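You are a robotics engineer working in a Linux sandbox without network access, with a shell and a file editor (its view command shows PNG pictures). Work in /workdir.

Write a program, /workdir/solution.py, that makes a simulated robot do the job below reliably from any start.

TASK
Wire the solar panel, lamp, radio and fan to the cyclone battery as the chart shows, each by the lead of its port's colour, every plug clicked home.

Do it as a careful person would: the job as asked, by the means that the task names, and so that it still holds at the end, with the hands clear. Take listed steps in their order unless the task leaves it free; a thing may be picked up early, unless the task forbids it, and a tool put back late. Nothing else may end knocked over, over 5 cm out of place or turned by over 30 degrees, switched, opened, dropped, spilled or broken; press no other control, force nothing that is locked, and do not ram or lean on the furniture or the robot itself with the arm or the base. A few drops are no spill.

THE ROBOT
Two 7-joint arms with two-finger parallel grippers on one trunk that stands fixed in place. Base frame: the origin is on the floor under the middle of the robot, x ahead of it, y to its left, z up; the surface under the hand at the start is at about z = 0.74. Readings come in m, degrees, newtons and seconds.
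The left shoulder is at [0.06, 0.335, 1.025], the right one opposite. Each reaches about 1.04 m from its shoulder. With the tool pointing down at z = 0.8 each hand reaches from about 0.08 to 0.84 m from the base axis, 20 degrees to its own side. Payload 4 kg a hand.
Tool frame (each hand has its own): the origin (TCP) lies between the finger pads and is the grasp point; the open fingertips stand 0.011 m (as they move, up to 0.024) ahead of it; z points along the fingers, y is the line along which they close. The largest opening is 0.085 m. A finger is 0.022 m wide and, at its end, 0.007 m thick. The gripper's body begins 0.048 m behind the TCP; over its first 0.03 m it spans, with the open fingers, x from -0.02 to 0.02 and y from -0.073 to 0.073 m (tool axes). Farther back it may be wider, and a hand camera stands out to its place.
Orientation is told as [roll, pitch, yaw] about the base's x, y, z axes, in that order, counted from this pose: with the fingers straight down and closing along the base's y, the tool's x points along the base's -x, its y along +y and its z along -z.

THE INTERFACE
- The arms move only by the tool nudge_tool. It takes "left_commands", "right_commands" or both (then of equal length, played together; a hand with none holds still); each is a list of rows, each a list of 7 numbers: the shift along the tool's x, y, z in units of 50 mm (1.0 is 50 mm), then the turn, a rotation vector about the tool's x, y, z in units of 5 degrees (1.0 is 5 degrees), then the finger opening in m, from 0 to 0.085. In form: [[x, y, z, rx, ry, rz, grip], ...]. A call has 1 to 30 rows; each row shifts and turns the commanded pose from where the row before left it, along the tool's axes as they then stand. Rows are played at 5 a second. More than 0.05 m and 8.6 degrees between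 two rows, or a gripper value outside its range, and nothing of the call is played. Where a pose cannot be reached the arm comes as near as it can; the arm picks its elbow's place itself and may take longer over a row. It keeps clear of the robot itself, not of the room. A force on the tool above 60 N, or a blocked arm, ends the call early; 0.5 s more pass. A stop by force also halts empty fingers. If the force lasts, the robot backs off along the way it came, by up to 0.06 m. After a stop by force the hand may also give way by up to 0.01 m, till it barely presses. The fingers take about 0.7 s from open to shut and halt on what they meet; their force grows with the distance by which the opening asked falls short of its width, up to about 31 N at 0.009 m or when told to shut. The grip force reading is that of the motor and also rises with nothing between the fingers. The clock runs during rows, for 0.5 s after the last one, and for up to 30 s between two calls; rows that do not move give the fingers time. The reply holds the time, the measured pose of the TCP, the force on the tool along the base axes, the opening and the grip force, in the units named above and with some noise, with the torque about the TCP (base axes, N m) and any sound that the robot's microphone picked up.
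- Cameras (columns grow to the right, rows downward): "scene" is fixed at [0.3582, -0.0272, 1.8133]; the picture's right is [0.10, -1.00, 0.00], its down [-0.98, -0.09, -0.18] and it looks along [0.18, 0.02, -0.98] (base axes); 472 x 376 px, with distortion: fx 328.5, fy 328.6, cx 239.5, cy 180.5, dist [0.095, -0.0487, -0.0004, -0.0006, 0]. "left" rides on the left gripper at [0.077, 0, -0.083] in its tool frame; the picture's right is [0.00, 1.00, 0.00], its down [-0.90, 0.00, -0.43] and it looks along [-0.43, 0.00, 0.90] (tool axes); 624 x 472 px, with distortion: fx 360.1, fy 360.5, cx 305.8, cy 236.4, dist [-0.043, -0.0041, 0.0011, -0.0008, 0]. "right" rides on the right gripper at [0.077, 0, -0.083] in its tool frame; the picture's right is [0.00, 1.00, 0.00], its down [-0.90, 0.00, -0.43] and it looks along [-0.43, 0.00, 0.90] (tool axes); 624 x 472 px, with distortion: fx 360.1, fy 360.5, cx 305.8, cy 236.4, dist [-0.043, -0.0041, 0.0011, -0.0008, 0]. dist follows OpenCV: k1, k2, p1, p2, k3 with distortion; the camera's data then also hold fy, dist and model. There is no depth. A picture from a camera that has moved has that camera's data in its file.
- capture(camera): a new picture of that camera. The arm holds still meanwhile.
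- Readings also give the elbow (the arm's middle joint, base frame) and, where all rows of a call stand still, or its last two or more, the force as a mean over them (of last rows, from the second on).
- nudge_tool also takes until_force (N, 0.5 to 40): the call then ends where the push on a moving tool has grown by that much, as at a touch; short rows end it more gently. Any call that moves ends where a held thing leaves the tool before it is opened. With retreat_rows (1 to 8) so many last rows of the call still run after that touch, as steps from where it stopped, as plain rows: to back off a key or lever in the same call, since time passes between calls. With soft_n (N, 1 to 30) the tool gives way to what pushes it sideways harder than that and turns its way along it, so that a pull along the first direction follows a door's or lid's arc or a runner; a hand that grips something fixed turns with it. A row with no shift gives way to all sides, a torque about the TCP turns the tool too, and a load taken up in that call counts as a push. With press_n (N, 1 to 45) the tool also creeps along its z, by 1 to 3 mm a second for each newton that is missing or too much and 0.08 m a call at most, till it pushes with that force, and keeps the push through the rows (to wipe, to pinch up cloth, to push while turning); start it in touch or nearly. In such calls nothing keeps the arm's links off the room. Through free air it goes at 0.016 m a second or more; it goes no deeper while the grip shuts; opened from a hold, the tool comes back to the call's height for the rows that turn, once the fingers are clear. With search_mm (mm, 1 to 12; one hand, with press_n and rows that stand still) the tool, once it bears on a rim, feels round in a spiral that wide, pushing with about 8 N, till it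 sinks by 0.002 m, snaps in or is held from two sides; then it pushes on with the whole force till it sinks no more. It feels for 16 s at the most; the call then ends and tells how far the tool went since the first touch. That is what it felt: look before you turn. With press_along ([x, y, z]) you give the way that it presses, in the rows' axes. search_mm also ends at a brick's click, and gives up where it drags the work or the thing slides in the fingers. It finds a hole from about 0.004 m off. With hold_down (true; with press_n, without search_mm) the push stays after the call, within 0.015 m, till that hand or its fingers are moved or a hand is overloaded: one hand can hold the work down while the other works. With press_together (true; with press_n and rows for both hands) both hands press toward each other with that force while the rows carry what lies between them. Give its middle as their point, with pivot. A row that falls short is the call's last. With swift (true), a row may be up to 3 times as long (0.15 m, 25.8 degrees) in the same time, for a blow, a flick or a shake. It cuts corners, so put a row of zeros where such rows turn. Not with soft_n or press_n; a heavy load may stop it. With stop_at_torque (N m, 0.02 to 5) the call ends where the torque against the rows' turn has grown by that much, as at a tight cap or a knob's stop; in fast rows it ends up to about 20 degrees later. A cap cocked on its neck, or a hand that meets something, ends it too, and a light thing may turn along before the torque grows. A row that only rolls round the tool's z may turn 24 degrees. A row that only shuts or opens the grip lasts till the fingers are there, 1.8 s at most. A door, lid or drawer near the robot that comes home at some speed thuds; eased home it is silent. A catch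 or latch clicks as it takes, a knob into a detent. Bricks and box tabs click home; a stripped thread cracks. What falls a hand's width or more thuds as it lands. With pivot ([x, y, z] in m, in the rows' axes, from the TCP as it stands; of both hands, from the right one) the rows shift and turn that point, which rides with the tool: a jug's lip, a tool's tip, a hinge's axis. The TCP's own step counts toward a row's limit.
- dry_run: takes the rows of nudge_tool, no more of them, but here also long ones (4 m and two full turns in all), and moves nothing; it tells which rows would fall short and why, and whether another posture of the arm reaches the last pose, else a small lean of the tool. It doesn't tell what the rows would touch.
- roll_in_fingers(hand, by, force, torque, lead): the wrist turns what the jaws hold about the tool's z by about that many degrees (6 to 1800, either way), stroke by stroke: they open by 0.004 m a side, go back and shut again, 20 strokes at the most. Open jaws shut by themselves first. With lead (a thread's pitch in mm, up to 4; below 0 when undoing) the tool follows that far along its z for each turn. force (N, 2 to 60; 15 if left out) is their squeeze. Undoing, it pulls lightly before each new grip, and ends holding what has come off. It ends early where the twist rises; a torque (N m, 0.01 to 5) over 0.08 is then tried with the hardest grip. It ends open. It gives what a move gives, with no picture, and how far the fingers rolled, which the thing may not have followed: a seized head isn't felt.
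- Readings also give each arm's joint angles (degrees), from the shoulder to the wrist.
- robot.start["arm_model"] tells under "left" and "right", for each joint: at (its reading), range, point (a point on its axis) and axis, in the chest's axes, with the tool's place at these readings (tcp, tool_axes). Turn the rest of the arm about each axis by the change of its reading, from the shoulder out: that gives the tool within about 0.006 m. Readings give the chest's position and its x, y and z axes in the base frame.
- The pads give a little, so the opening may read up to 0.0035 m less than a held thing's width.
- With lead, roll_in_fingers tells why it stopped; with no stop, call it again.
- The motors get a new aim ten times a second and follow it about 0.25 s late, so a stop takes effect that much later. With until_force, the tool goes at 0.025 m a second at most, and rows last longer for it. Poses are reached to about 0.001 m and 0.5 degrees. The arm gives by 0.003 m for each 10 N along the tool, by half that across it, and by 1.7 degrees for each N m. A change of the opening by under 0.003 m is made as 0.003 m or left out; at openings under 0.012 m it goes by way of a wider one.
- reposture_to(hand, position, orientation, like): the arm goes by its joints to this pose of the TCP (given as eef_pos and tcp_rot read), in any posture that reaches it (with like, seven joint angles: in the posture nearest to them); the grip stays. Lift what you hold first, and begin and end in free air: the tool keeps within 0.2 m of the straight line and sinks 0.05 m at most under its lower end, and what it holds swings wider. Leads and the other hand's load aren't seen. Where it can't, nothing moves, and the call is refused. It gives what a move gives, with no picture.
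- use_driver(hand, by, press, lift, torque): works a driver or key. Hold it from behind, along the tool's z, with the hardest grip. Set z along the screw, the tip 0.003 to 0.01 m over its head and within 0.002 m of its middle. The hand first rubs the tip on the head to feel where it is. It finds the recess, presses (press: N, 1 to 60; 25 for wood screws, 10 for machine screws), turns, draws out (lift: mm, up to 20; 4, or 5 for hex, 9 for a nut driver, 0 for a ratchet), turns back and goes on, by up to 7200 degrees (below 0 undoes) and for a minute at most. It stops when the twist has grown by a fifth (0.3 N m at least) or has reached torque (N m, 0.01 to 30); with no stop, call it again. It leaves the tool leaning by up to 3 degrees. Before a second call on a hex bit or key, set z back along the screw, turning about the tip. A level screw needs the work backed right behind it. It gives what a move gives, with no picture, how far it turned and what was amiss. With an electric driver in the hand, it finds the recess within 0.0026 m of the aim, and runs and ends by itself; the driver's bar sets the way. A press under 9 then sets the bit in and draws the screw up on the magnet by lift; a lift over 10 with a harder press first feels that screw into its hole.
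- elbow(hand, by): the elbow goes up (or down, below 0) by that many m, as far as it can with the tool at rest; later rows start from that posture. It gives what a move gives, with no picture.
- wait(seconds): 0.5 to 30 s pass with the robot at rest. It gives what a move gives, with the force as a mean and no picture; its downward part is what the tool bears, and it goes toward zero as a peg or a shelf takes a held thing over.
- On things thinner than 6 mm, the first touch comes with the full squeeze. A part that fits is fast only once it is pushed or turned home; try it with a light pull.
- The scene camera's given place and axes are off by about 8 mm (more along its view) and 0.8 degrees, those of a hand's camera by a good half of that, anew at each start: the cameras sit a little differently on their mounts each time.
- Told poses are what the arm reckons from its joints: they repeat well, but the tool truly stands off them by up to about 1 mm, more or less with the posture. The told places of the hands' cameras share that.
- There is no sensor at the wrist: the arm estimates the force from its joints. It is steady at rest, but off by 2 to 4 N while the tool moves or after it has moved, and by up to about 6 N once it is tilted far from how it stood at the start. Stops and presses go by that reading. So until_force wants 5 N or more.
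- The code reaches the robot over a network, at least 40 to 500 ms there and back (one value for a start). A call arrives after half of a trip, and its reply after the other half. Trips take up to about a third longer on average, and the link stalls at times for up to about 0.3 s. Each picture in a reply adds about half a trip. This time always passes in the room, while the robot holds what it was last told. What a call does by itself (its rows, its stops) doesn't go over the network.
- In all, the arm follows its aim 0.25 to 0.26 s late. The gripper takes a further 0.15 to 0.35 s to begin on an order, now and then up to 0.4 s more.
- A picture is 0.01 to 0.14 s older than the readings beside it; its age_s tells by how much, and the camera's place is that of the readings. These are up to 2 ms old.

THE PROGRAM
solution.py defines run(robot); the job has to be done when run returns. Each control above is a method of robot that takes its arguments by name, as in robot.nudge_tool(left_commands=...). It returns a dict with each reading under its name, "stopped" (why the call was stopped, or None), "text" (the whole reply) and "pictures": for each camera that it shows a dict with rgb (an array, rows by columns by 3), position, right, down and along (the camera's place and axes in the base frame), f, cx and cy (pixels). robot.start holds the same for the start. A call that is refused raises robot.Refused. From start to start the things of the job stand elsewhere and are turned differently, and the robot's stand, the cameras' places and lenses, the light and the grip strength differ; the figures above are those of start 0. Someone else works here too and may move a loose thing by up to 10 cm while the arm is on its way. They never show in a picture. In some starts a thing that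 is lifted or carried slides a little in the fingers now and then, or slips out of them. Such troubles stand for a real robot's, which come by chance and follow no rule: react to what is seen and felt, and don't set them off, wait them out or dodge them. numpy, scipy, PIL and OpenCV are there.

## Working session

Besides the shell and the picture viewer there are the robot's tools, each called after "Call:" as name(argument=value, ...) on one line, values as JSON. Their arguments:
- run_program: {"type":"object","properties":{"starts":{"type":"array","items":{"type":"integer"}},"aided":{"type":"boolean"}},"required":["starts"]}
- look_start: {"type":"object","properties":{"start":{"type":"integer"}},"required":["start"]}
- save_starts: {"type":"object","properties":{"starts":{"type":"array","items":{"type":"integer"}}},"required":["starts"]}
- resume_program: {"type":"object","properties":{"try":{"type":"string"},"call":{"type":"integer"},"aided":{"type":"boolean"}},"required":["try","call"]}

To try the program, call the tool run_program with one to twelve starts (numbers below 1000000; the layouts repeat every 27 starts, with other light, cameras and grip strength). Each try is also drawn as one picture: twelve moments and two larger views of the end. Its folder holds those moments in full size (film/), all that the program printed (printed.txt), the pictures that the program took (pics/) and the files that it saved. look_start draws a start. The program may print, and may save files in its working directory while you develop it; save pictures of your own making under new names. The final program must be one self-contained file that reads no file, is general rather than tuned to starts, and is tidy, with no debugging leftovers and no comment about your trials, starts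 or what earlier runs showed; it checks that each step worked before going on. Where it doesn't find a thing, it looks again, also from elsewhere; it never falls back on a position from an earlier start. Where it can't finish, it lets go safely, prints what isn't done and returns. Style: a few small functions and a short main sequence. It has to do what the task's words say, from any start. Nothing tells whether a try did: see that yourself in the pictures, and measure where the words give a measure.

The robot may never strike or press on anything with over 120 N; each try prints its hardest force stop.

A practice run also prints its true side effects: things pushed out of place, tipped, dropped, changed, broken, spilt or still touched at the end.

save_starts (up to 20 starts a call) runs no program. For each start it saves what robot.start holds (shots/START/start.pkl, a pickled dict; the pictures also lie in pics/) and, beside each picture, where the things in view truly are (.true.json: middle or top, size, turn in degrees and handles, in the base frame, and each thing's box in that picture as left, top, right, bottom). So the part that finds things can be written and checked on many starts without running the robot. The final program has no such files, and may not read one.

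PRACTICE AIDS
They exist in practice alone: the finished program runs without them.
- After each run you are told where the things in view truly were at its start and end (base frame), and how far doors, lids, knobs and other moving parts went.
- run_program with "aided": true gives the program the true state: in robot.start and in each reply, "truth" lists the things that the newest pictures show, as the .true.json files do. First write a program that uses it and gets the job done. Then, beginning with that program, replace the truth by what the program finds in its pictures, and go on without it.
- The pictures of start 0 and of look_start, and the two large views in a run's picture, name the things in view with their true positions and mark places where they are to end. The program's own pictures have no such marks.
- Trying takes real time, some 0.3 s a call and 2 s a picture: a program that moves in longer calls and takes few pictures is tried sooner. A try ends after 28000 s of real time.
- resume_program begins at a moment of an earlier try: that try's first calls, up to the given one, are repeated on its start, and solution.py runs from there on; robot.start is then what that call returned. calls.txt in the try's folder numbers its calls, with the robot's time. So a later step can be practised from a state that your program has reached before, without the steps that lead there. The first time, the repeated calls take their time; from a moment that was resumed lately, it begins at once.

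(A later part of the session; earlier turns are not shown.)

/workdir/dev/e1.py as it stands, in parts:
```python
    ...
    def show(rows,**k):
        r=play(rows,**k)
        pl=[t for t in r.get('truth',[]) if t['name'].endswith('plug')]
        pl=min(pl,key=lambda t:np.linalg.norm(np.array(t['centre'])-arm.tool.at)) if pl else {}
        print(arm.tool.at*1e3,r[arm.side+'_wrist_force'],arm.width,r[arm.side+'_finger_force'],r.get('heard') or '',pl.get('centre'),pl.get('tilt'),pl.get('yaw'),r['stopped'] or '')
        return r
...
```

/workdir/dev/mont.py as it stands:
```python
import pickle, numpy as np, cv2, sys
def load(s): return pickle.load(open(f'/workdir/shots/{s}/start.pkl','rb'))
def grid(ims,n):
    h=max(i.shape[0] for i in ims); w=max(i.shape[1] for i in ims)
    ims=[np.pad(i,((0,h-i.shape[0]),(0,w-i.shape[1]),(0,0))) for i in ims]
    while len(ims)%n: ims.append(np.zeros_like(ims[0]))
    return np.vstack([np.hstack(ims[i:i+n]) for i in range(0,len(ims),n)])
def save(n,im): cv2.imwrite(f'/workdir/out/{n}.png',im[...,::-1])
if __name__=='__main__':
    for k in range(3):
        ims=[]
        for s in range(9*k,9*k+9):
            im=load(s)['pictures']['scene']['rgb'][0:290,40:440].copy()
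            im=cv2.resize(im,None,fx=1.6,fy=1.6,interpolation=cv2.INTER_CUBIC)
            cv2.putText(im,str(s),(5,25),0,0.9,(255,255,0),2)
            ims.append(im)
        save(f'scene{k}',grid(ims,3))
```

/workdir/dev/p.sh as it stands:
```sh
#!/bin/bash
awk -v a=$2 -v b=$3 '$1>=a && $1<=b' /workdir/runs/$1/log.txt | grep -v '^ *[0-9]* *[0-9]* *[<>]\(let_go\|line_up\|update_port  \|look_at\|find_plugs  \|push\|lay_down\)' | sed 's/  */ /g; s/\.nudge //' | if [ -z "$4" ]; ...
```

View /workdir/out/show.png

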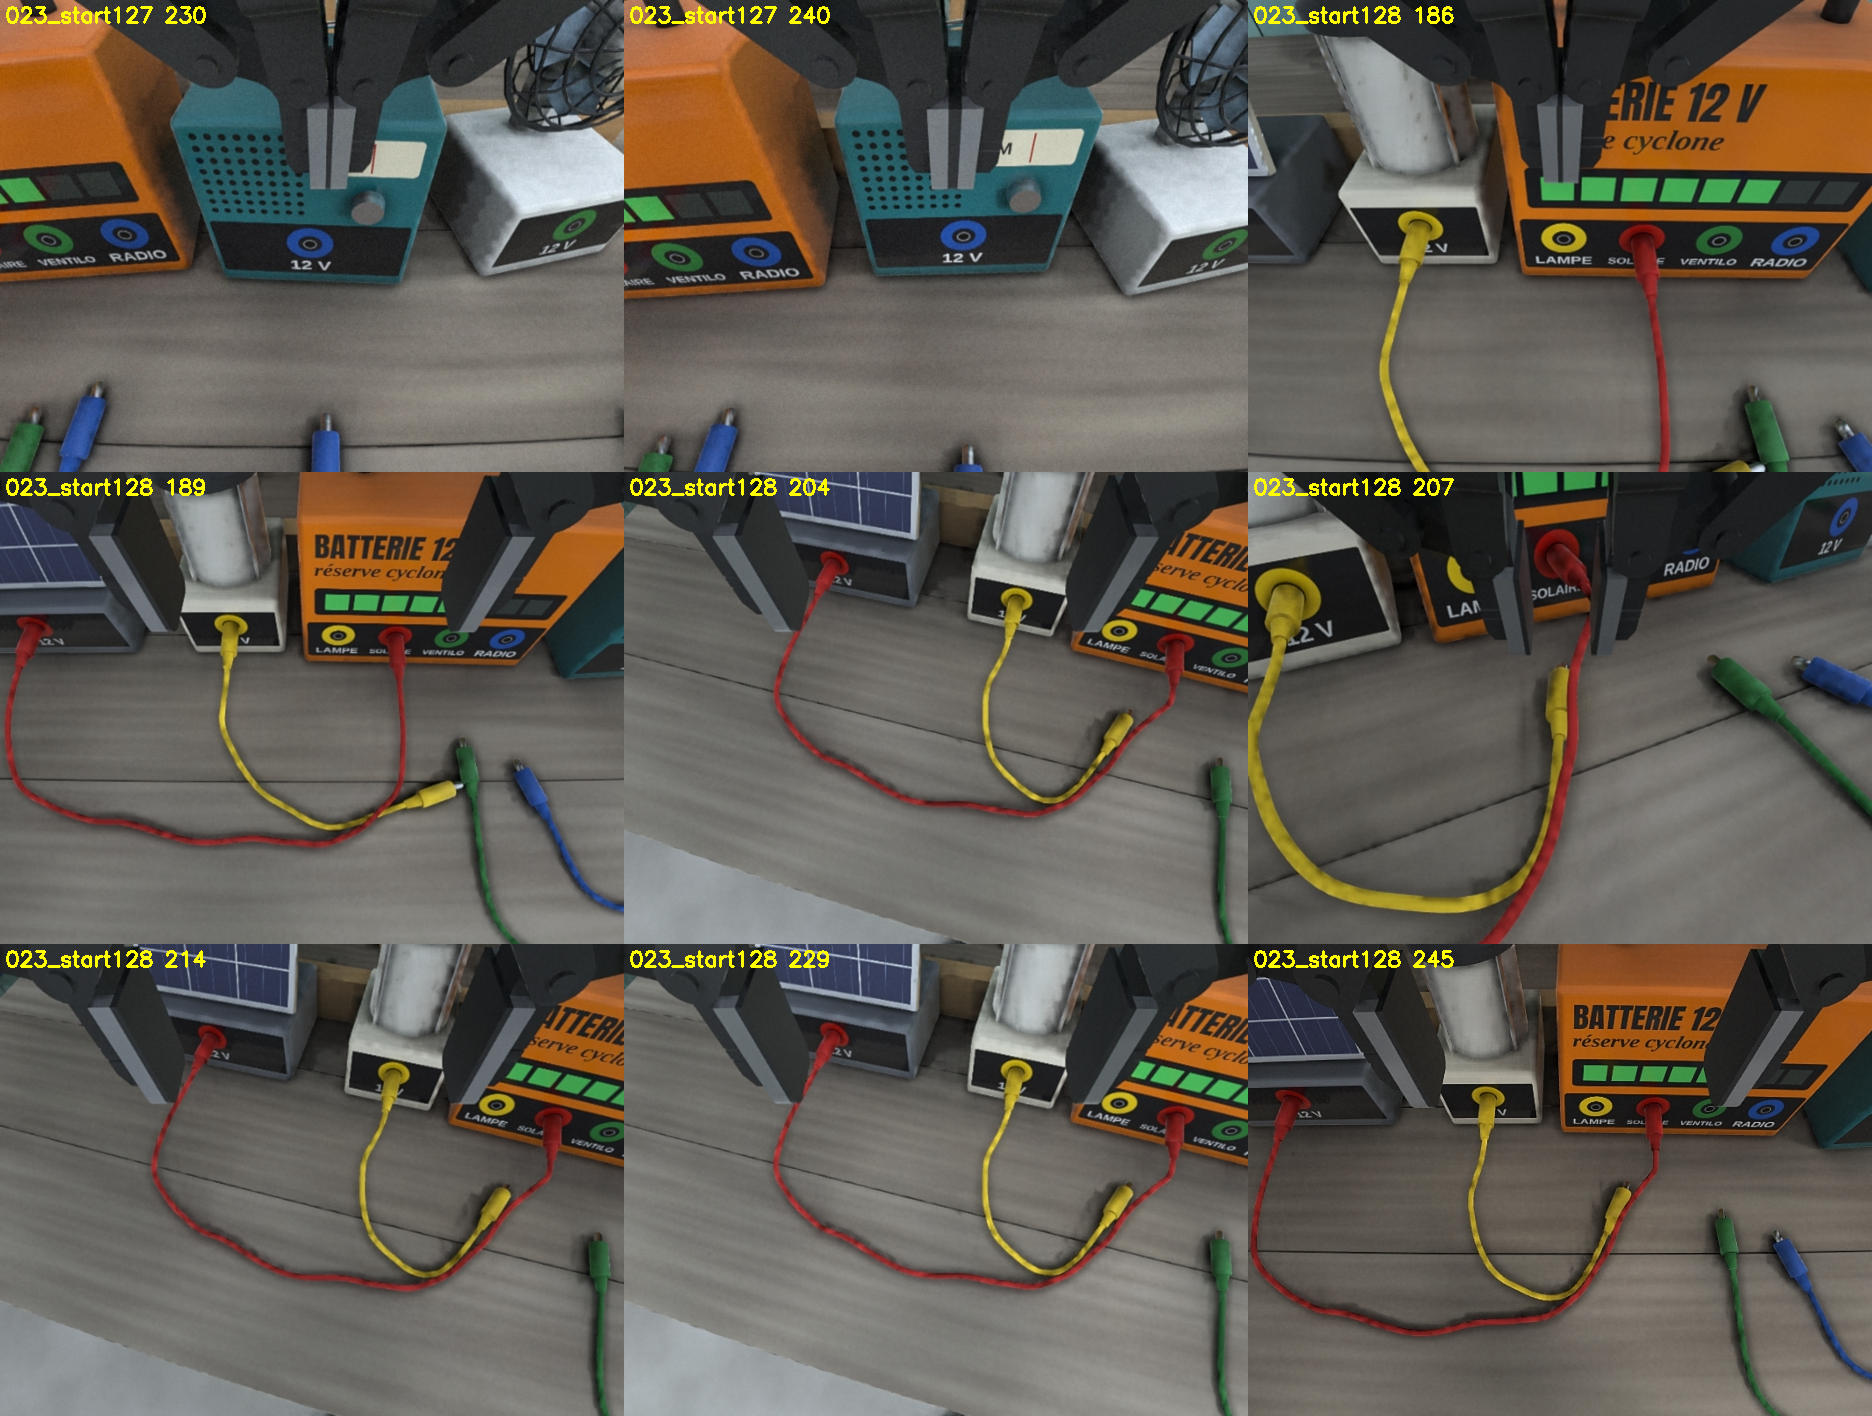

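```bash
cd /workdir/dev; F='pic\|examine\|update\|find_plug\|fetchable\|<take\|<pick\|repos'; ./p.sh 023_start128 189 290 | grep -v "$F" | cut -c1-135 | awk '$1<208 || ($1>213 && $1<221) || ($1>228 && $1<239) || ($1>244 && $1<258) || $1>275'
```

```text
189 294 ~fit <[426.8 27.1 746.5] -71.3> pitch -0.0 score 0.94 moved [-0.2 0.5 0. ] | err [ 1.6 -0.7 -0.5] yaw -0 tilt 90
189 294 ~fit <[576.9 217.9 746.5] 3.7> pitch 0.0 score 0.56 moved [-5.2 1.8 -0. ] | err [ 22.3 11.3 -33.2] yaw 3 tilt 92
189 294 >make_room <[426.8 27.1 746.5] -71.3> <yellowB [546. 115.4 782. ] -1.0> 0
190 298 l [418.1 49.9 850. ] [-0.1, -8.1, -71.1] F [0.8, 0.0, 0.8] w 0.0848 
191 299 l [419.4 50.7 814.8] [0.2, -8.1, -71.7] F [0.9, 0.9, 1.1] w 0.0196 
191 299 >take left <[421.2 43.7 765.8] -71.3> (0.0010 0.0160)
192 302 l [420.6 45.4 785.9] [0.2, -8.1, -71.2] F [-0.7, 1.1, 0.5] w 0.0196 {'until_force': 8} 
193 303 l [420.5 46.4 785.9] [-0.3, -8.0, -71.1] F [-1.1, 0.1, -0.3] w 0.0196 {'until_force': 8} 
194 305 l [420.7 44. 765.5] [-0.3, -8.0, -71.1] F [1.2, -0.8, 1.4] w 0.0196 {'until_force': 8} 
195 307 l [420.8 44.1 765.6] [-0.2, -8.0, -71.1] F [1.4, -0.9, 1.3] w 0.0124 
196 308 l [421.2 43.8 777.1] [-0.3, -8.0, -71.1] F [1.2, -0.5, -0.3] w 0.0124 
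197 311 l [466.1 104.9 787. ] [0.2, -8.0, -11.9] F [-1.1, -2.0, -0.9] w 0.0127 
198 313 l [466.2 105.5 766.3] [0.2, -8.0, -10.9] F [0.2, 0.4, 0.7] w 0.0124 {'until_force': 6} 
199 315 l [466.2 105.5 766.4] [0.2, -8.0, -10.9] F [0.4, 0.3, 0.8] w 0.0404 
200 316 l [459.1 107.6 815.7] [0.1, -8.2, -10.9] F [-0.2, -0.7, -0.6] w 0.0404 
200 316 <make_room None <yellowB [546. 115.4 782. ] -1.0>
201 318 l [442.8 134.8 946.7] [-0.1, -0.2, -0.1] F [0.3, -0.2, -0.5] w 0.0852 
202 318 ~fit <[577.1 215.2 746.5] -1.2> pitch 0.0 score 0.53 moved [-4.9 -0.5 -0. ] | err [ 22.5 8.6 -33.2] yaw -2 tilt 92
202 318 ~fit <[485.4 91.1 746.5] -24.3> pitch -0.0 score 0.60 moved [-2.2 -0.8 -0. ] | err [ 0.1 -0.8 -0.5] yaw -0 tilt 90
203 320 l [402.2 234.9 946.4] [0.1, 0.2, 14.8] F [0.9, -0.6, -0.4] w 0.0852 
204 320 ~fit <[581.4 205.6 746.5] 3.1> pitch 0.0 score 0.52 moved [-0.7 2. 0. ] | err [ 26.5 -1.1 -33.1] yaw 2 tilt 92
204 320 ~fit <[485.8 90.4 746.5] -23.5> pitch 0.0 score 0.74 moved [-1.1 0.1 0. ] | err [ 0.7 -1.3 -0.5] yaw 1 tilt 90
205 323 l [450.7 106.3 849.9] [-0.1, -20.1, -23.3] F [-0.6, 0.6, -2.0] w 0.0852 
206 325 l [449.7 106.6 814.4] [0.3, -19.8, -23.4] F [1.4, -0.4, -1.2] w 0.0204 
207 325 ~fit <[487.2 94.2 746.5] -19.2> pitch 0.0 score 0.31 moved [-0.2 4. -0. ] | err [ 0.4 2.7 -0.5] yaw 5 tilt 90
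207 325 <plug_in TROUBLE the yellow plug is no longer where it was seen
207 325 >plug_in <yellowB [546. 115.4 782. ] -1.0> 1
214 332 ~fit <[581.5 202.8 746.5] -1.7> pitch 0.0 score 0.52 moved [-0.3 -1.1 0. ] | err [ 26.6 -3.9 -33.1] yaw -3 tilt 92
214 332 ~fit <[485.8 90.3 746.5] -23.7> pitch 0.0 score 0.83 moved [-2.1 0.3 0. ] | err [ 0.8 -1.4 -0.5] yaw 0 tilt 90
214 332 >make_room <[485.8 90.3 746.5] -23.7> <yellowB [545.8 115.6 782. ] -0.9> 0
215 335 l [399.3 153.9 850.4] [0.3, -7.9, 72.0] F [0.1, 0.0, -1.2] w 0.0852 
216 336 l [400.1 153.7 815.4] [-0.1, -7.9, 72.2] F [-0.2, 0.0, 0.6] w 0.0199 
216 336 >take left <[401.8 161. 765.8] 72.3> (0.0010 0.0160)
217 339 l [401.1 158.5 784.9] [-0.1, -8.0, 72.2] F [-0.1, -0.8, 0.9] w 0.0199 {'until_force': 8} 
218 340 l [401.8 160.9 768.8] [-0.1, -7.9, 72.7] F [-0.8, 0.1, 1.7] w 0.0199 {'until_force': 8} STOP
219 342 l [401.8 160.9 768.8] [-0.1, -7.9, 72.7] F [-1.1, 0.0, 1.3] w 0.0199 
220 343 l [400.1 154.2 817.8] [-0.1, -7.9, 72.7] F [1.1, -0.9, -1.0] w 0.0199 
220 343 <make_room TROUBLE the fingers did not get a clean hold of the lead
220 343 <plug_in TROUBLE the fingers did not get a clean hold of the lead
220 343 >plug_in <yellowB [545.8 115.6 782. ] -0.9> 2
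229 354 ~fit <[581.2 203. 746.5] -1.3> pitch 0.0 score 0.57 moved [-0.5 -0.9 0. ] | err [ 26.3 -3.7 -33.1] yaw -2 tilt 92
229 354 ~fit <[485.6 90.5 746.5] -23.5> pitch 0.0 score 0.77 moved [-2.3 0.5 0. ] | err [ 0.5 -1.3 -0.5] yaw 0 tilt 90
229 354 >make_room <[485.6 90.5 746.5] -23.5> <yellowB [545.7 115.4 782. ] -1.0> 1
230 356 l [ 401.9 234.7 1070. ] [-0.3, -12.0, -0.1] F [0.5, 0.0, -1.5] w 0.0848 
233 366 r [399.7 154.5 849.9] [-0.1, -8.3, 72.5] F [0.5, -0.5, -0.4] w 0.0 
234 367 r [399.4 154.3 816.1] [0.2, -7.7, 72.5] F [0.7, 0.4, -0.5] w 0.0199 
234 367 >take right <[401.7 161.2 765.8] 72.5> (0.0010 0.0160)
235 369 r [401.2 158.4 785.5] [-0.1, -8.3, 72.5] F [-0.1, 0.6, 1.5] w 0.0199 {'until_force': 8} 
236 371 r [401.4 161.6 769. ] [0.2, -7.6, 72.6] F [-0.8, -0.9, 5.8] w 0.0199 {'until_force': 8} 
237 372 r [401.4 161.6 769. ] [0.2, -7.6, 72.6] F [-0.8, -1.0, 5.8] w 0.0199 
238 374 r [400. 155. 815.3] [0.1, -7.6, 72.5] F [-1.5, 1.4, 0.1] w 0.0199 
238 374 <make_room TROUBLE the fingers did not get a clean hold of the lead
238 374 <plug_in TROUBLE the fingers did not get a clean hold of the lead
238 374 >plug_in <yellowB [545.7 115.4 782. ] -1.0> 3
245 382 ~fit <[576.9 216.2 746.5] -0.2> pitch 0.0 score 0.59 moved [-4.4 -0.3 -0. ] | err [ 22.3 9.5 -33.2] yaw -1 tilt 92
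245 382 ~fit <[484.9 92.4 746.5] -23.9> pitch 0.0 score 0.70 moved [-2.3 -0.3 -0. ] | err [-0.9 0.1 -0.5] yaw 0 tilt 90
245 382 >make_room <[484.9 92.4 746.5] -23.9> <yellowB [545.3 117.1 782. ] -1.1> 1
246 385 r [ 442.1 50. 1069.8] [-0.4, -12.0, 0.0] F [-1.1, -0.5, -0.5] w 0.0852 
249 395 l [397.1 156.1 815.6] [0.5, -8.0, 75.9] F [0.5, 0.0, 0.4] w 0.0196 
249 395 >take left <[399.8 163. 765.8] 76.1> (0.0010 0.0160)
250 397 l [399.1 159.6 786.1] [-0.1, -7.8, 76.0] F [-0.4, 0.3, 2.7] w 0.0196 {'until_force': 8} 
251 400 l [400.7 162.6 768.3] [-0.2, -7.6, 75.9] F [0.1, -0.9, 7.7] w 0.0196 {'until_force': 8} 
252 401 l [398.5 163.4 768.4] [0.3, -8.0, 76.0] F [-2.7, 0.0, 7.2] w 0.0032 
253 403 l [400.2 163.4 778.3] [-0.1, -8.2, 76.3] F [0.4, -0.4, -0.5] w 0.0029 
254 404 l [381.3 167.8 786.6] [-0.6, -7.7, 99.9] F [9.3, 0.5, -0.3] w 0.0032 
255 406 l [377.8 166.6 768.9] [-0.4, -8.1, 100.1] F [9.5, -0.1, 4.2] w 0.0032 {'until_force': 6} 
256 410 l [380.8 167.1 770.6] [-0.7, -8.0, 100.3] F [0.2, -1.1, -1.2] w 0.04 
257 411 l [373.4 160.5 815.3] [0.6, -8.1, 100.0] F [-0.7, -0.4, -1.6] w 0.04 
257 411 <make_room None <yellowB [545.3 117.1 782. ] -1.1>
276 444 r [473.8 127.9 815.6] [0.0, -16.1, -3.4] F [-1.5, 1.0, -0.3] w 0.0196 
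277 444 ~fit <[508.9 126.3 746.5] -3.9> pitch 0.0 score 0.96 moved [1.1 0. 0. ] | err [-0.1 0.3 -0.5] yaw 0 tilt 90
277 444 >take right <[488.4 127.7 767.6] -3.9> (0.0110 0.0148)
278 447 r [483.4 128.4 786.4] [-0.1, -16.0, -3.9] F [-0.3, 1.1, 0.6] w 0.0196 {'until_force': 8} 
279 449 r [488.7 128.3 767.4] [-0.1, -16.0, -3.9] F [-1.1, -0.5, 0.6] w 0.0196 {'until_force': 8} 
280 450 r [488.7 128.3 767.5] [-0.1, -16.0, -3.9] F [-0.9, -0.5, 0.7] w 0.0124 
281 452 r [462.5 127.3 850.2] [0.0, -16.1, -3.9] F [-0.4, 0.9, 0.3] w 0.0124 
282 454 r [485.5 167.7 868.2] [0.1, -16.0, -1.2] F [-1.6, -0.4, -0.2] w 0.0124 
283 454 ~fit <[505.6 167.7 847.2] -1.2> pitch 0.9 score 0.96 moved [-0.2 0.4 -0. ] | err [-1.5 0.7 0.9] yaw -1 tilt 93
284 456 r [495.9 117.8 833.2] [-0.1, -15.4, -1.2] F [0.7, 0.7, -0.9] w 0.0124 
285 458 r [510.4 117.1 803.9] [-0.1, -14.9, -1.1] F [-1.5, 0.4, -0.6] w 0.0124 
285 458 >insert right <yellowB [545.7 116.7 782. ] -1.4> 16
286 459 r [518. 117.5 803.1] [-0.2, -14.5, -1.0] F [-6.8, -0.2, 0.3] w 0.0124 
287 461 r [519.1 117.6 802.9] [-0.2, -14.7, -0.9] F [-8.9, 0.7, -1.2] w 0.0124 
288 462 r [519.6 117.6 802.9] [-0.2, -14.6, -1.0] F [-12.4, 0.9, -1.4] w 0.0124 
289 464 r [520.1 117.4 803.2] [-0.2, -14.2, -0.9] F [-14.7, 1.8, -3.2] w 0.0124 
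290 465 r [522.7 117.5 803. ] [0.1, -15.1, -1.1] F [-15.6, 2.0, -4.5] w 0.0124 
```

```bash
cd /workdir/dev; python3 - <<'EOF'
import cv2,glob,numpy as np
from mont import grid
ims=[]
for s in range(27):
    p=glob.glob(f'/workdir/shots/{s}/pics/*scene.png')[0]; im=cv2.imread(p)[120:250,90:390]
    im=cv2.resize(im,None,fx=1.55,fy=1.55,interpolation=cv2.INTER_CUBIC); cv2.putText(im,str(s),(3,20),0,.7,(0,255,255),2); ims.append(im)
cv2.imwrite('/workdir/out/show.png',grid(ims,4))
EOF
```

```text
(no output)
```

View /workdir/out/show.png

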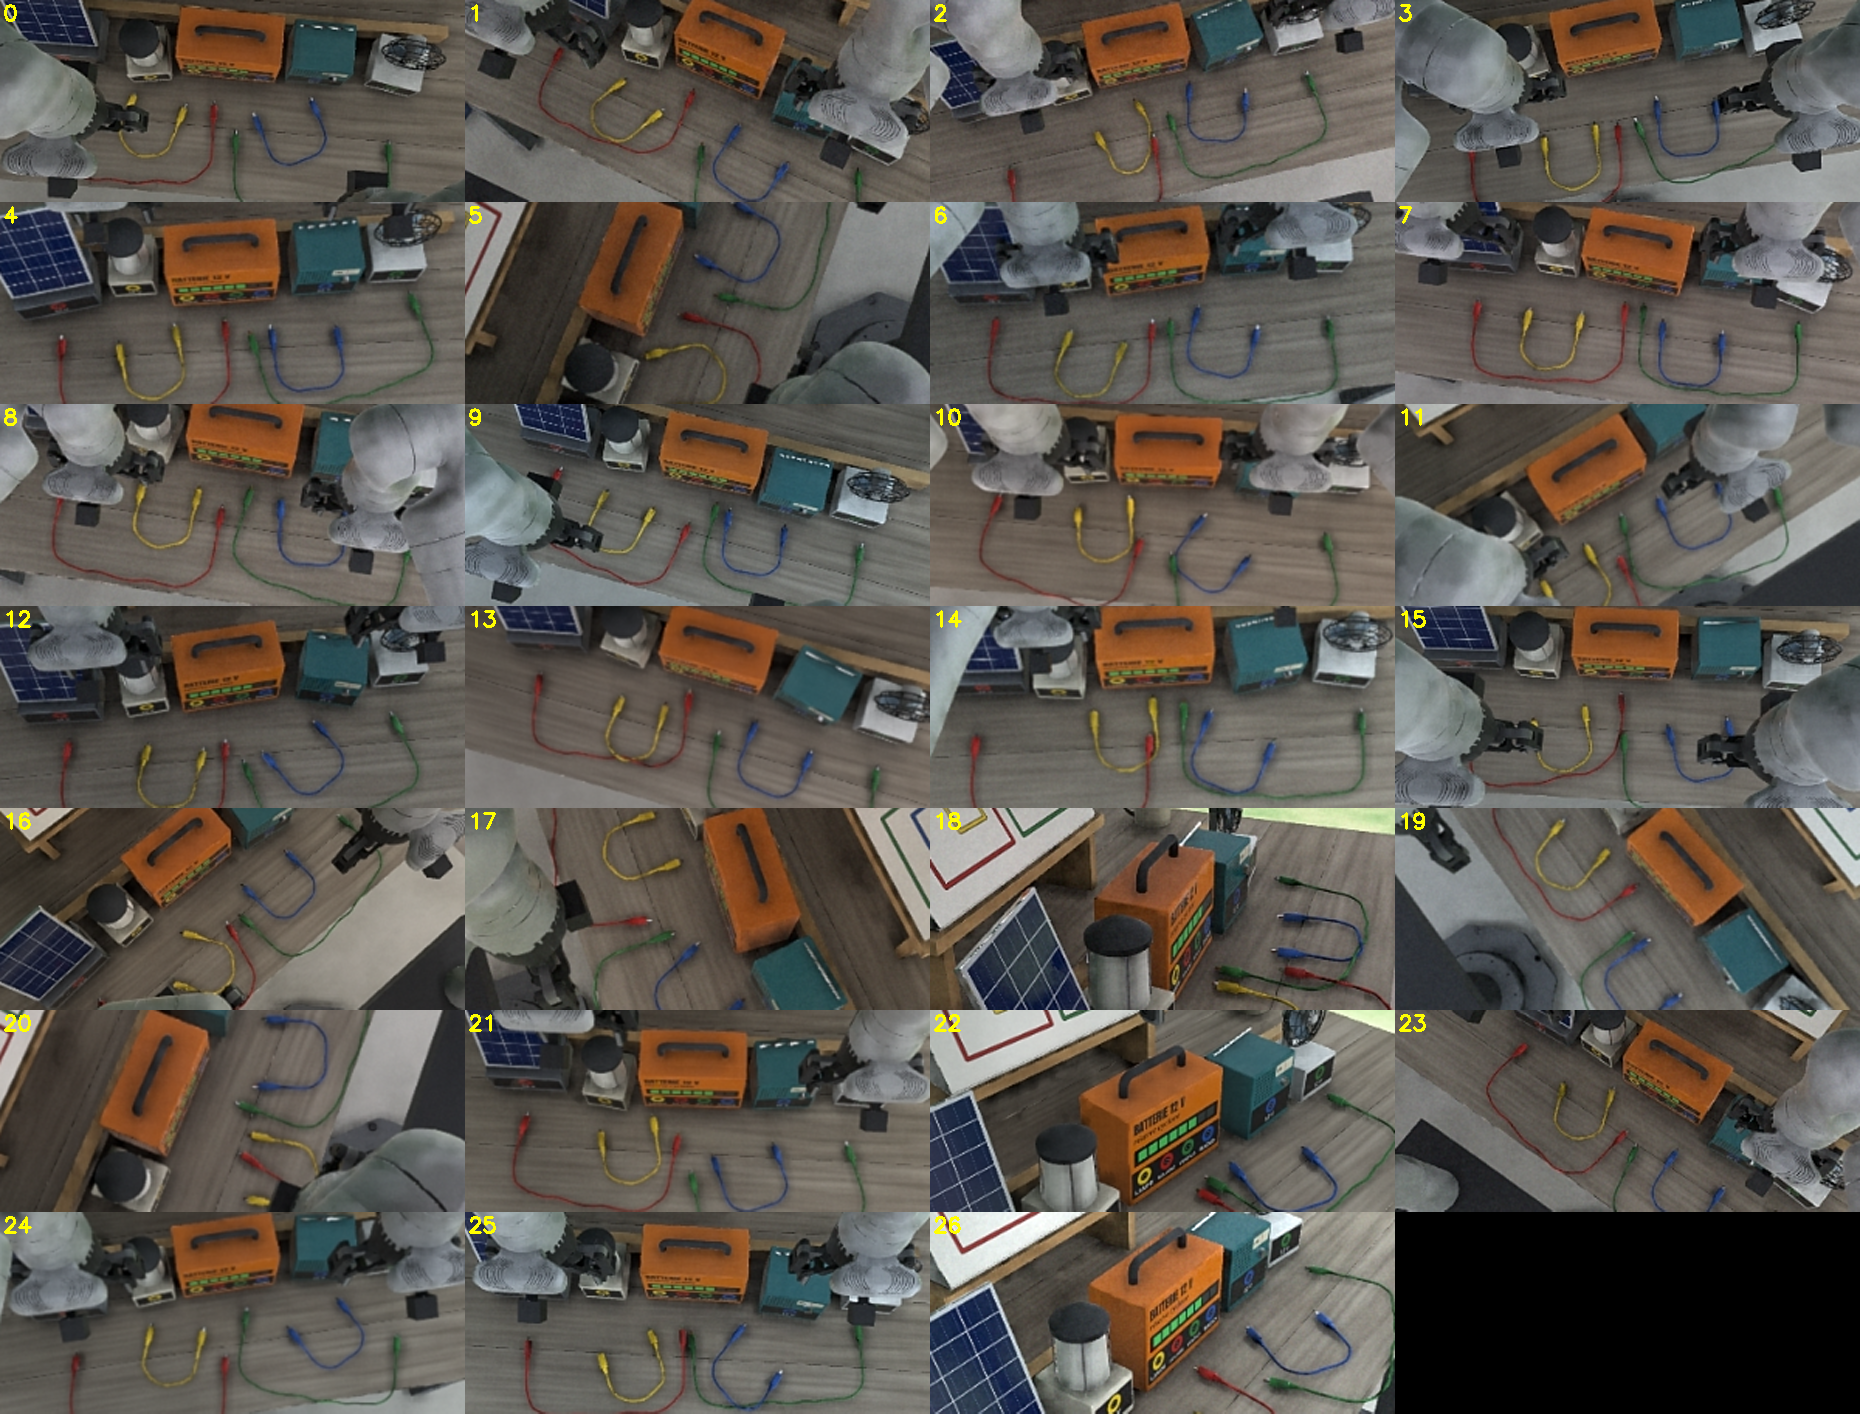

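```bash
cd /workdir/dev; cat main.py | sed -n 1,400p
```

```text
"""Wires the solar panel, lamp, radio and fan to the battery, each by the lead of its port's colour.

Ports and plugs are found with the hand cameras. Each plug is taken off the table, started in its port
and pushed home from behind its shoulder; its click and a last look tell that it is there.
Lengths are in m, angles in degrees, forces in N.
"""
import cv2
import numpy as np
from scipy.ndimage import map_coordinates
from scipy.optimize import least_squares
from scipy.spatial.transform import Rotation

# The job. A plug's frame lies at the front of its body, x along its pin; at home it is the port's frame.
CHART = {"red": "solar panel", "yellow": "lamp", "blue": "radio", "green": "fan"}
HUES = {"red": (-1, 13), "yellow": (53, 14), "blue": (222, 13), "green": (136, 25)}  # middle, half width
TABLE, PORT_Z, PLUG_Z = 0.74, 0.782, 0.7465
DEPTH = 0.1  # of the devices, from port to back
RING = (0.0069, 0.01365)  # inner and outer radius of a port's coloured ring
BODY = (0.0, 0.0065, -0.0271, 0.0065)  # x and radius at each end of a plug's parts
BOOT = (-0.0271, 0.00475, -0.040, 0.00285)
CORD = (-0.040, 0.003, -0.050, 0.003)

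# The robot.
UP, FINGERS_DOWN = np.array([0.0, 0.0, 1.0]), np.diag([-1.0, 1.0, -1.0])
HEEL, TOE = np.array([0.011, 0, 0.024]), np.array([-0.011, 0, 0.024])  # rear and front corner of the fingertips
CAMERA, CAMERA_TILT = np.array([0.077, 0, -0.083]), 25.5
SHOULDER, WRIST, SPAN = np.array([0.06, 0.335, 1.025]), 0.31, (0.255, 0.70)
ELBOW_OUT = [-10, 45, -60, 90, 45, 80, 100]
OPEN, WIDE, AJAR, SHUT = 0.085, 0.04, 0.02, 0.0
HIGH, LOW, HOVER = 1.07, 0.85, 0.05  # tool heights over the devices and over the leads; lift over a grasp

# Where the cameras look from.
SURVEY = [(0.35, 0.2, 15), (0.35, -0.2, 15), (0.38, -0.36, 12), (0.38, 0.36, 12), (0.45, 0.1, 20), (0.45, -0.1, 20)]
CALIBRATION = [(0, 15, 0, 0.28), (40, 20, 0, 0.24), (-30, 15, 0, 0.24), (0, 33, 0, 0.23), (0, 20, 24, 0.24),
               (0, 12, -20, 0.24), (0, 22, 0, 0.19)]  # yaw, tilt, roll, distance
SEARCH = [(0.10, 0.02, 0), (0.14, 0.12, 15), (0.14, -0.08, -15), (0.22, 0.05, 0)]  # before, beside the port; yaw

# How far a fit may stray from its guess in x, y, z, yaw and pitch.
LYING, HELD = (0.01, 0.01, 0.0005, 10, 1), (0.002, 0.002, 0.0015, 1, 4)
SEATED, UPRIGHT = (0.005, 0.0005, 0.0003, 3, 3), (0.01, 0.01, 0.0005, 10, 0.1)


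class Trouble(Exception):
    """A step did not work out."""


# ---------------------------------------------------------------- poses

def turned(yaw=0.0, pitch=0.0, roll=0.0):
    return Rotation.from_euler("ZYX", [yaw, -pitch, roll], degrees=True).as_matrix()


class Pose:
    def __init__(self, at, axes):
        self.at, self.axes = np.array(at, float), axes

    @property
    def yaw(self):
        return np.degrees(np.arctan2(-self.axes[0, 1], self.axes[1, 1]))

    def point(self, local):
        return self.at + np.asarray(local) @ self.axes.T

    def carry(self, local):
        return Pose(self.point(local.at), self.axes @ local.axes)

    def local(self, pose):
        return Pose((pose.at - self.at) @ self.axes, self.axes.T @ pose.axes)

    def moved(self, x=0.0, y=0.0, z=0.0, yaw=0.0, pitch=0.0):
        return self.carry(Pose([x, y, z], turned(yaw, pitch)))

    def shifted(self, by):
        return Pose(self.at + by, self.axes)

    def distance(self, other):
        return np.linalg.norm(self.at - other.at)


class Port(Pose):
    def __init__(self, ring, colour):
        super().__init__(ring.at, ring.axes)
        self.colour, self.twin = colour, None
        self.on_battery = self.firm = self.filled = False

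    def __str__(self):
        return f"{self.colour} port of the {'battery' if self.on_battery else CHART[self.colour]}"

    @property
    def toward(self):
        """The side on which the other port of its colour lies."""
        return np.sign(self.twin.at[1] - self.at[1])


def aim(yaw, tilt, roll=0.0):
    """Tool axes with the fingers down, their tips leaning forward by tilt."""
    return turned(yaw, tilt, roll) @ FINGERS_DOWN


def fingers_at(thing, tilt, corner, back, height):
    """The tool pose astride a thing, with a corner of the fingertips that far behind its front, at that height."""
    axes = aim(thing.yaw, tilt)
    return Pose([*thing.point([-back, 0, 0])[:2], height] - axes @ corner, axes)


def viewpoint(target, axes, distance, off=1.0):
    """The tool pose whose camera sees target from that distance, off degrees from its axis away from the fingers."""
    angle = np.radians(off - CAMERA_TILT)
    return Pose(target - axes @ (CAMERA + distance * np.array([np.sin(angle), 0, np.cos(angle)])), axes)


# ---------------------------------------------------------------- seeing

class View:
    """A hand camera's picture. mount is the camera's true shift and turn against its told place."""

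    def __init__(self, picture, mount):
        self.picture = picture
        self.lens = np.array([[picture["f"], 0, picture["cx"]], [0, picture["fy"], picture["cy"]], [0, 0, 1.0]])
        self.dist = np.array(picture["dist"], float)
        self.remount(mount)
        rgb = cv2.GaussianBlur(picture["rgb"].astype(np.float32), (0, 0), 0.6)
        table = np.median(rgb[: len(rgb) // 2].reshape(-1, 3), axis=0) + 1
        hsv = cv2.cvtColor(rgb / np.sqrt(table * table.mean()), cv2.COLOR_RGB2HSV)
        self.tints = {colour: tint(hsv, *HUES[colour]) for colour in HUES}

    def remount(self, mount):
        axes = np.array([self.picture[k] for k in ("right", "down", "along")], float)
        self.at = self.picture["position"] + mount[:3] @ axes
        self.axes = Rotation.from_rotvec(mount[3:]).as_matrix() @ axes

    def project(self, points):
        q = (np.asarray(points) - self.at) @ self.axes.T
        x, y = (q[..., i] / np.maximum(q[..., 2], 1e-3) for i in (0, 1))
        k1, k2, p1, p2, k3 = self.dist
        r = np.minimum(x * x + y * y, 2.0)
        gain = 1 + r * (k1 + r * (k2 + r * k3))
        flat = np.stack([x * gain + 2 * p1 * x * y + p2 * (r + 2 * x * x),
                         y * gain + 2 * p2 * x * y + p1 * (r + 2 * y * y)], -1)
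        return flat * np.diag(self.lens)[:2] + self.lens[:2, 2]

    def cast(self, pixel, height):
        x, y = cv2.undistortPoints(np.array([[pixel]], float), self.lens, self.dist)[0, 0]
        ray = np.array([x, y, 1.0]) @ self.axes
        return self.at + ray * (height - self.at[2]) / ray[2]

    def sample(self, colour, pixels):
        return map_coordinates(self.tints[colour], [pixels[..., 1], pixels[..., 0]], order=1)

    def shows(self, colour, points):
        return self.sample(colour, self.project(points))


def tint(hsv, hue, width):
    """For each pixel, from 0 to 1, how much of it has that hue, whatever its shading."""
    off = np.abs((hsv[..., 0] - hue + 180) % 360 - 180) / width
    chroma = hsv[..., 1] * hsv[..., 2] * np.clip(3 - 2 * off, 0, 1)
    vivid = cv2.dilate(hsv[..., 1] * (off < 1) * (chroma > 0.1), np.ones((5, 5)))
    return chroma / (cv2.dilate(chroma, np.ones((7, 7))) + 0.04) * np.clip((vivid - 0.28) / 0.1, 0, 1)


def circle(x, radius, count=32):
    angle = np.linspace(0, 2 * np.pi, count, endpoint=False)
    return np.c_[np.full(count, x), radius * np.cos(angle), radius * np.sin(angle)]


def normals(sides):
    return sides[:, ::-1] * [1, -1] / np.linalg.norm(sides, axis=1, keepdims=True)


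def rim_outline(view, ring, radius=RING[1]):
    """Points on a ring's rim, in its frame, and the directions in the picture that lead off it."""
    points = circle(0, radius, 48)
    pixels = view.project(ring.point(points))
    out = normals(np.roll(pixels, -1, 0) - np.roll(pixels, 1, 0))
    return points, out * np.sign(out[0] @ (pixels[0] - pixels.mean(0)))


def ring_outline(view, ring):
    """The same for both edges of an empty port's ring."""
    (inner, into_ring), (outer, out) = (rim_outline(view, ring, radius) for radius in RING)
    return np.vstack([inner, outer]), np.vstack([-into_ring, out])


def hull(view, plug, part):
    rims = np.vstack([circle(*part[:2]), circle(*part[2:])])
    pixels = view.project(plug.point(rims)).astype(np.float32)
    order = cv2.convexHull(pixels, returnPoints=False)[:, 0]
    return rims[order], pixels[order]


def within(hulls, pixel, margin=0.0):
    return any(cv2.pointPolygonTest(pixels, tuple(map(float, pixel)), True) >= -margin for _, pixels in hulls)


def plug_outline(view, plug):
    """Points on a plug's silhouette, in its frame, and the directions in the picture that lead off it."""
    hulls = [hull(view, plug, part) for part in (BODY, BOOT, CORD)]
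    points, out = [], []
    for rims, pixels in hulls[:2]:
        sides = np.roll(pixels, -1, 0) - pixels
        ends = np.r_[0, np.cumsum(np.linalg.norm(sides, axis=1))]
        index, share = np.divmod(np.interp(np.arange(0.5, ends[-1], 1.5), ends, np.arange(len(ends))), 1)
        for i, t, normal in zip(index.astype(int), share, normals(sides[index.astype(int)])):
            if not within(hulls, pixels[i] + t * sides[i] + 1.5 * normal):
                points.append(rims[i] + t * (rims[(i + 1) % len(rims)] - rims[i]))
                out.append(normal)
    return np.array(points), np.array(out)


def boot_outline(view, plug):
    """The part of that silhouette which stands clear of the fingers."""
    points, out = plug_outline(view, plug)
    return points[points[:, 0] < -0.025], out[points[:, 0] < -0.025]


def edge_offsets(view, colour, pixels, out, reach):
    """How many pixels outward of each point the colour ends, and whether it ends there at all."""
    steps = np.arange(-reach - 1.5, reach + 1.6, 0.5)
    profile = view.sample(colour, pixels[:, None] + out[:, None] * steps[:, None])
    drop = profile[:, :-6] - profile[:, 6:]
    best = np.argmax(drop - 0.1 * np.abs(steps[3:-3]) / reach, axis=1)
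    window = np.take_along_axis(profile, best[:, None] + np.arange(7), axis=1)
    fall = np.maximum(-np.diff(window, axis=1), 0) + 1e-6
    return steps[best] + fall @ np.arange(0.25, 3, 0.5) / fall.sum(1), drop.max(1) > 0.4


def fit(view, colour, outline, guess, spread, reaches=(8, 5, 3, 2)):
    """Moves guess till its outline lies on the colour's edges; gives the pose and the share of outline that does."""
    x = np.zeros(5)
    for reach in reaches:
        pose = guess.moved(*x * spread)
        points, out = outline(view, pose)
        pixels = view.project(pose.point(points))
        offset, found = edge_offsets(view, colour, pixels, out, reach)
        nudged = [view.project(guess.moved(*(x + step) * spread).point(points)) for step in 0.01 * np.eye(5)]
        slope = ((nudged - pixels) * out).sum(2).T / 0.01
        step = np.zeros(5)
        for scale in reach * np.array([1, 0.5, 0.3, 0.25, 0.25]):
            weight = found * 0.3 / (1 + ((offset - slope @ step) / scale) ** 2) ** 2
            step = np.linalg.solve(slope.T @ (slope * weight[:, None]) + np.eye(5), slope.T @ (weight * offset) - x)
        x = x + step
    return guess.moved(*x * spread), np.mean(found & (np.abs(offset - slope @ step) < 1.0))


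def find_rings(view, colour):
    """The empty ports of one colour in a picture."""
    contours, tree = cv2.findContours(np.uint8(view.tints[colour] > 0.5), cv2.RETR_CCOMP, cv2.CHAIN_APPROX_NONE)
    rings = []
    for contour, links in zip(contours, tree[0] if contours else []):
        if links[3] >= 0 and len(contour) >= 10:
            guess = Pose(view.cast(contour[:, 0].mean(0), PORT_Z), turned())
            hole, band, plate = (view.shows(colour, guess.point(circle(0, r))).mean() for r in (0.004, 0.0103, 0.018))
            if band - hole - plate > 0.2:
                rings.append(fit(view, colour, ring_outline, guess, (0.03, 0.01, 0.02, 15, 0.1), (4, 3, 2, 2)))
    return [ring for ring, score in rings if score > 0.7]


def plug_pattern(yaw):
    """A plug from above, about the middle of its body and at 1 mm a pixel: positive on it, negative around it."""
    grid = np.stack(np.meshgrid(*[np.arange(-42, 43)] * 2, indexing="ij"), -1) @ turned(yaw)[:2, :2]
    along, across = grid[..., 0] - 14, np.abs(grid[..., 1])
    half = np.interp(along, [-53, -40, -27.5, -27, 0], [2, 2.5, 4.5, 6.5, 6.5], left=-9, right=-9)
    inside = across < half - 0.5
    around = (across > half + 2.5) & (across < 14) & (along > -50) & ((along < 0) | (along > 3)) & (along < 10)
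    return np.float32(inside / inside.sum() - around / around.sum())


def find_plugs(view, port):
    """The plugs of a port's colour that lie on the table in a picture."""
    xs, ys = port.at[0] + np.arange(-0.32, 0.04, 0.001), view.at[1] + np.arange(-0.3, 0.3, 0.001)
    ground = np.stack(np.meshgrid(xs, ys, [PLUG_Z], indexing="ij"), -1)[:, :, 0]
    top, yaws = np.float32(view.shows(port.colour, ground)), np.arange(-180, 180, 12)
    scores = np.array([cv2.filter2D(top, -1, plug_pattern(yaw), borderType=cv2.BORDER_CONSTANT) for yaw in yaws])
    seated = [hull(view, port.twin, part) for part in (BODY, BOOT, CORD) if port.twin.filled]
    plugs = []
    while scores.max() > 0.5:
        k, i, j = np.unravel_index(np.argmax(scores), scores.shape)
        middle = Pose(ground[i, j], turned(yaws[k]))
        along, across, _ = np.moveaxis((ground - middle.at) @ middle.axes, -1, 0)
        scores[:, (np.abs(along + 0.006) < 0.03) & (np.abs(across) < 0.009)] = 0
        plug, score = fit(view, port.colour, plug_outline, middle.moved(0.014), LYING, (4, 3, 2, 2))
        if score > 0.66 and not within(seated, view.project(middle.at), 4):
            plugs.append(plug)
    return plugs


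def follow_lead(view, colour, plug):
    """Spots along a lead, from the middle of its plug backward."""
    spots = [plug.moved(-back) for back in (0.014, 0.024, 0.034)] + [plug.moved(-0.044, 0, -0.003)]
    ahead = np.outer(np.arange(1, 8), [-0.002, 0, 0])
    while len(spots) < 14:
        bends = [spots[-1].moved(yaw=yaw) for yaw in range(-24, 25, 4)]
        seen = np.convolve([view.shows(colour, bend.point(ahead)).mean() for bend in bends], np.ones(3) / 3, "same")
        if seen.max() < 0.35:
            break
        spots.append(bends[np.argmax(seen)].moved(-0.008))
    return spots


def crowding(view, colour, spot, wide=0.019, own=0.0095):
    """The share of the fingers' room round a spot that leads take up; the spot's own counts beyond own."""
    x, y = np.meshgrid(np.linspace(-0.75, 0.75, 15) * wide, np.linspace(-1, 1, 20) * wide)
    points = spot.point(np.stack([x, y, 0 * x], -1))
    return sum(np.mean((view.shows(c, points) > 0.5) & ((c != colour) | (np.abs(y) > own))) for c in HUES)


# ---------------------------------------------------------------- moving

class Arm:
    def __init__(self, robot, side):
        self.robot, self.side, self.out = robot, side, 1 if side == "left" else -1
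        self.mount, self.grip, self.parked, self.clicks = np.zeros(6), OPEN, False, 0
        self.read(robot.start)

    def read(self, reply):
        axes = Rotation.from_euler("xyz", reply[self.side + "_tcp_rot"], degrees=True).as_matrix() @ FINGERS_DOWN
        self.tool = Pose(reply[self.side + "_eef_pos"], axes)
        self.width, self.force = reply[self.side + "_width"], np.array(reply[self.side + "_wrist_force"])
        self.clicks += "snap" in str(reply.get("heard"))
        return reply

    def look(self):
        return View(self.robot.capture(camera=self.side)["pictures"][self.side], self.mount)

    def move(self, goal, step=0.045, **options):
        """Moves the commanded pose in a straight line by what the tool lacks of goal."""
        way = self.tool.local(goal)
        turn = Rotation.from_matrix(way.axes).as_rotvec(degrees=True)
        count = int(min(max(self.tool.distance(goal) / step, np.linalg.norm(turn) / 8) + 1, 28))
        shifts = [Rotation.from_rotvec(-turn * i / count, degrees=True).apply(way.at) for i in range(count)]
        rows = [np.r_[shift / count / 0.05, turn / count / 5, self.grip].tolist() for shift in shifts]
        rows += [[0] * 6 + [self.grip]] * 2
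        return self.read(self.robot.nudge_tool(**{self.side + "_commands": rows}, **options))

    def go(self, goal, step=0.045, tolerance=0.006, **options):
        """Moves through free air and makes sure of getting there."""
        unloaded = self.force
        for _ in range(3):
            stopped = self.move(goal, step, **options)["stopped"]
            if stopped or self.tool.distance(goal) < tolerance or np.linalg.norm(self.force - unloaded) > 10:
                break
        if stopped or self.tool.distance(goal) > 0.006:
            raise Trouble(f"the {self.side} hand did not get there: {(stopped or 'out of reach').split(';')[0]}")

    def push(self, way, steps, limit):
        """Pushes step by step up to a force, undoing the arm's sag, then eases off; tells whether a plug clicked."""
        start, aimed, bias, clicks = self.tool, self.tool, self.force, self.clicks
        for step in steps:
            load = self.force - bias
            give = (load - way * (load @ way)) * 0.00025 - UP * (load @ way) * 0.00008
            goal = start.shifted(way * ((self.tool.at - start.at) @ way + step) + give)
            aimed = aimed.carry(self.tool.local(goal))
            reply = self.move(goal, 0.003)
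            if reply["stopped"] or "out of reach" in reply["text"]:
                aimed = self.tool
            if aimed is self.tool or self.clicks > clicks or np.linalg.norm((self.force - bias)[:2]) > limit:
                break
        self.move(self.tool.carry(aimed.local(self.tool)), 0.005)
        return self.clicks > clicks

    def set_grip(self, grip):
        self.grip = grip
        self.move(self.tool)

    def let_go(self, grip=AJAR):
        self.set_grip(grip)
        self.move(self.tool.moved(z=-HOVER), 0.02)

    def swing(self, goal):
        """Goes by the joints to a posture with the elbow outward."""
        angles = Rotation.from_matrix(goal.axes @ FINGERS_DOWN).as_euler("xyz", degrees=True)
        self.read(self.robot.reposture_to(hand=self.side, position=goal.at.tolist(), orientation=angles.tolist(),
                                          like=ELBOW_OUT))

    def spare_reach(self, tool):
        span = np.linalg.norm(tool.point([0, 0, -WRIST]) - SHOULDER * [1, self.out, 1])
        return min(span - SPAN[0], SPAN[1] - span)


class Bench:
    """The two arms, of which one works at a time, and the ports."""

    def __init__(self, robot):
        self.arms, self.ports = [Arm(robot, side) for side in ("left", "right")], []

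    @property
    def aisle(self):
        """The x up to which a hand is clear of the devices."""
        return min((port.at[0] for port in self.ports), default=0.52) - 0.07

    def overhung(self, spot):
        """Whether a plug in its port keeps the fingers from a spot on the table."""
        return any(port.filled and spot.distance(port.moved(-0.025, 0, PLUG_Z - PORT_Z)) < 0.045 for port in self.ports)

    def ways(self, poses, tilts):
        """The arms and tilts with which all of poses(tilt) are in reach, the best first."""
        spare = {(arm, tilt): min(map(arm.spare_reach, poses(tilt))) for tilt in tilts for arm in self.arms}
        return sorted((way for way in spare if spare[way] > 0),
                      key=lambda way: (-min(spare[way], 0.02), tilts.index(way[1]), way[0].parked))
```

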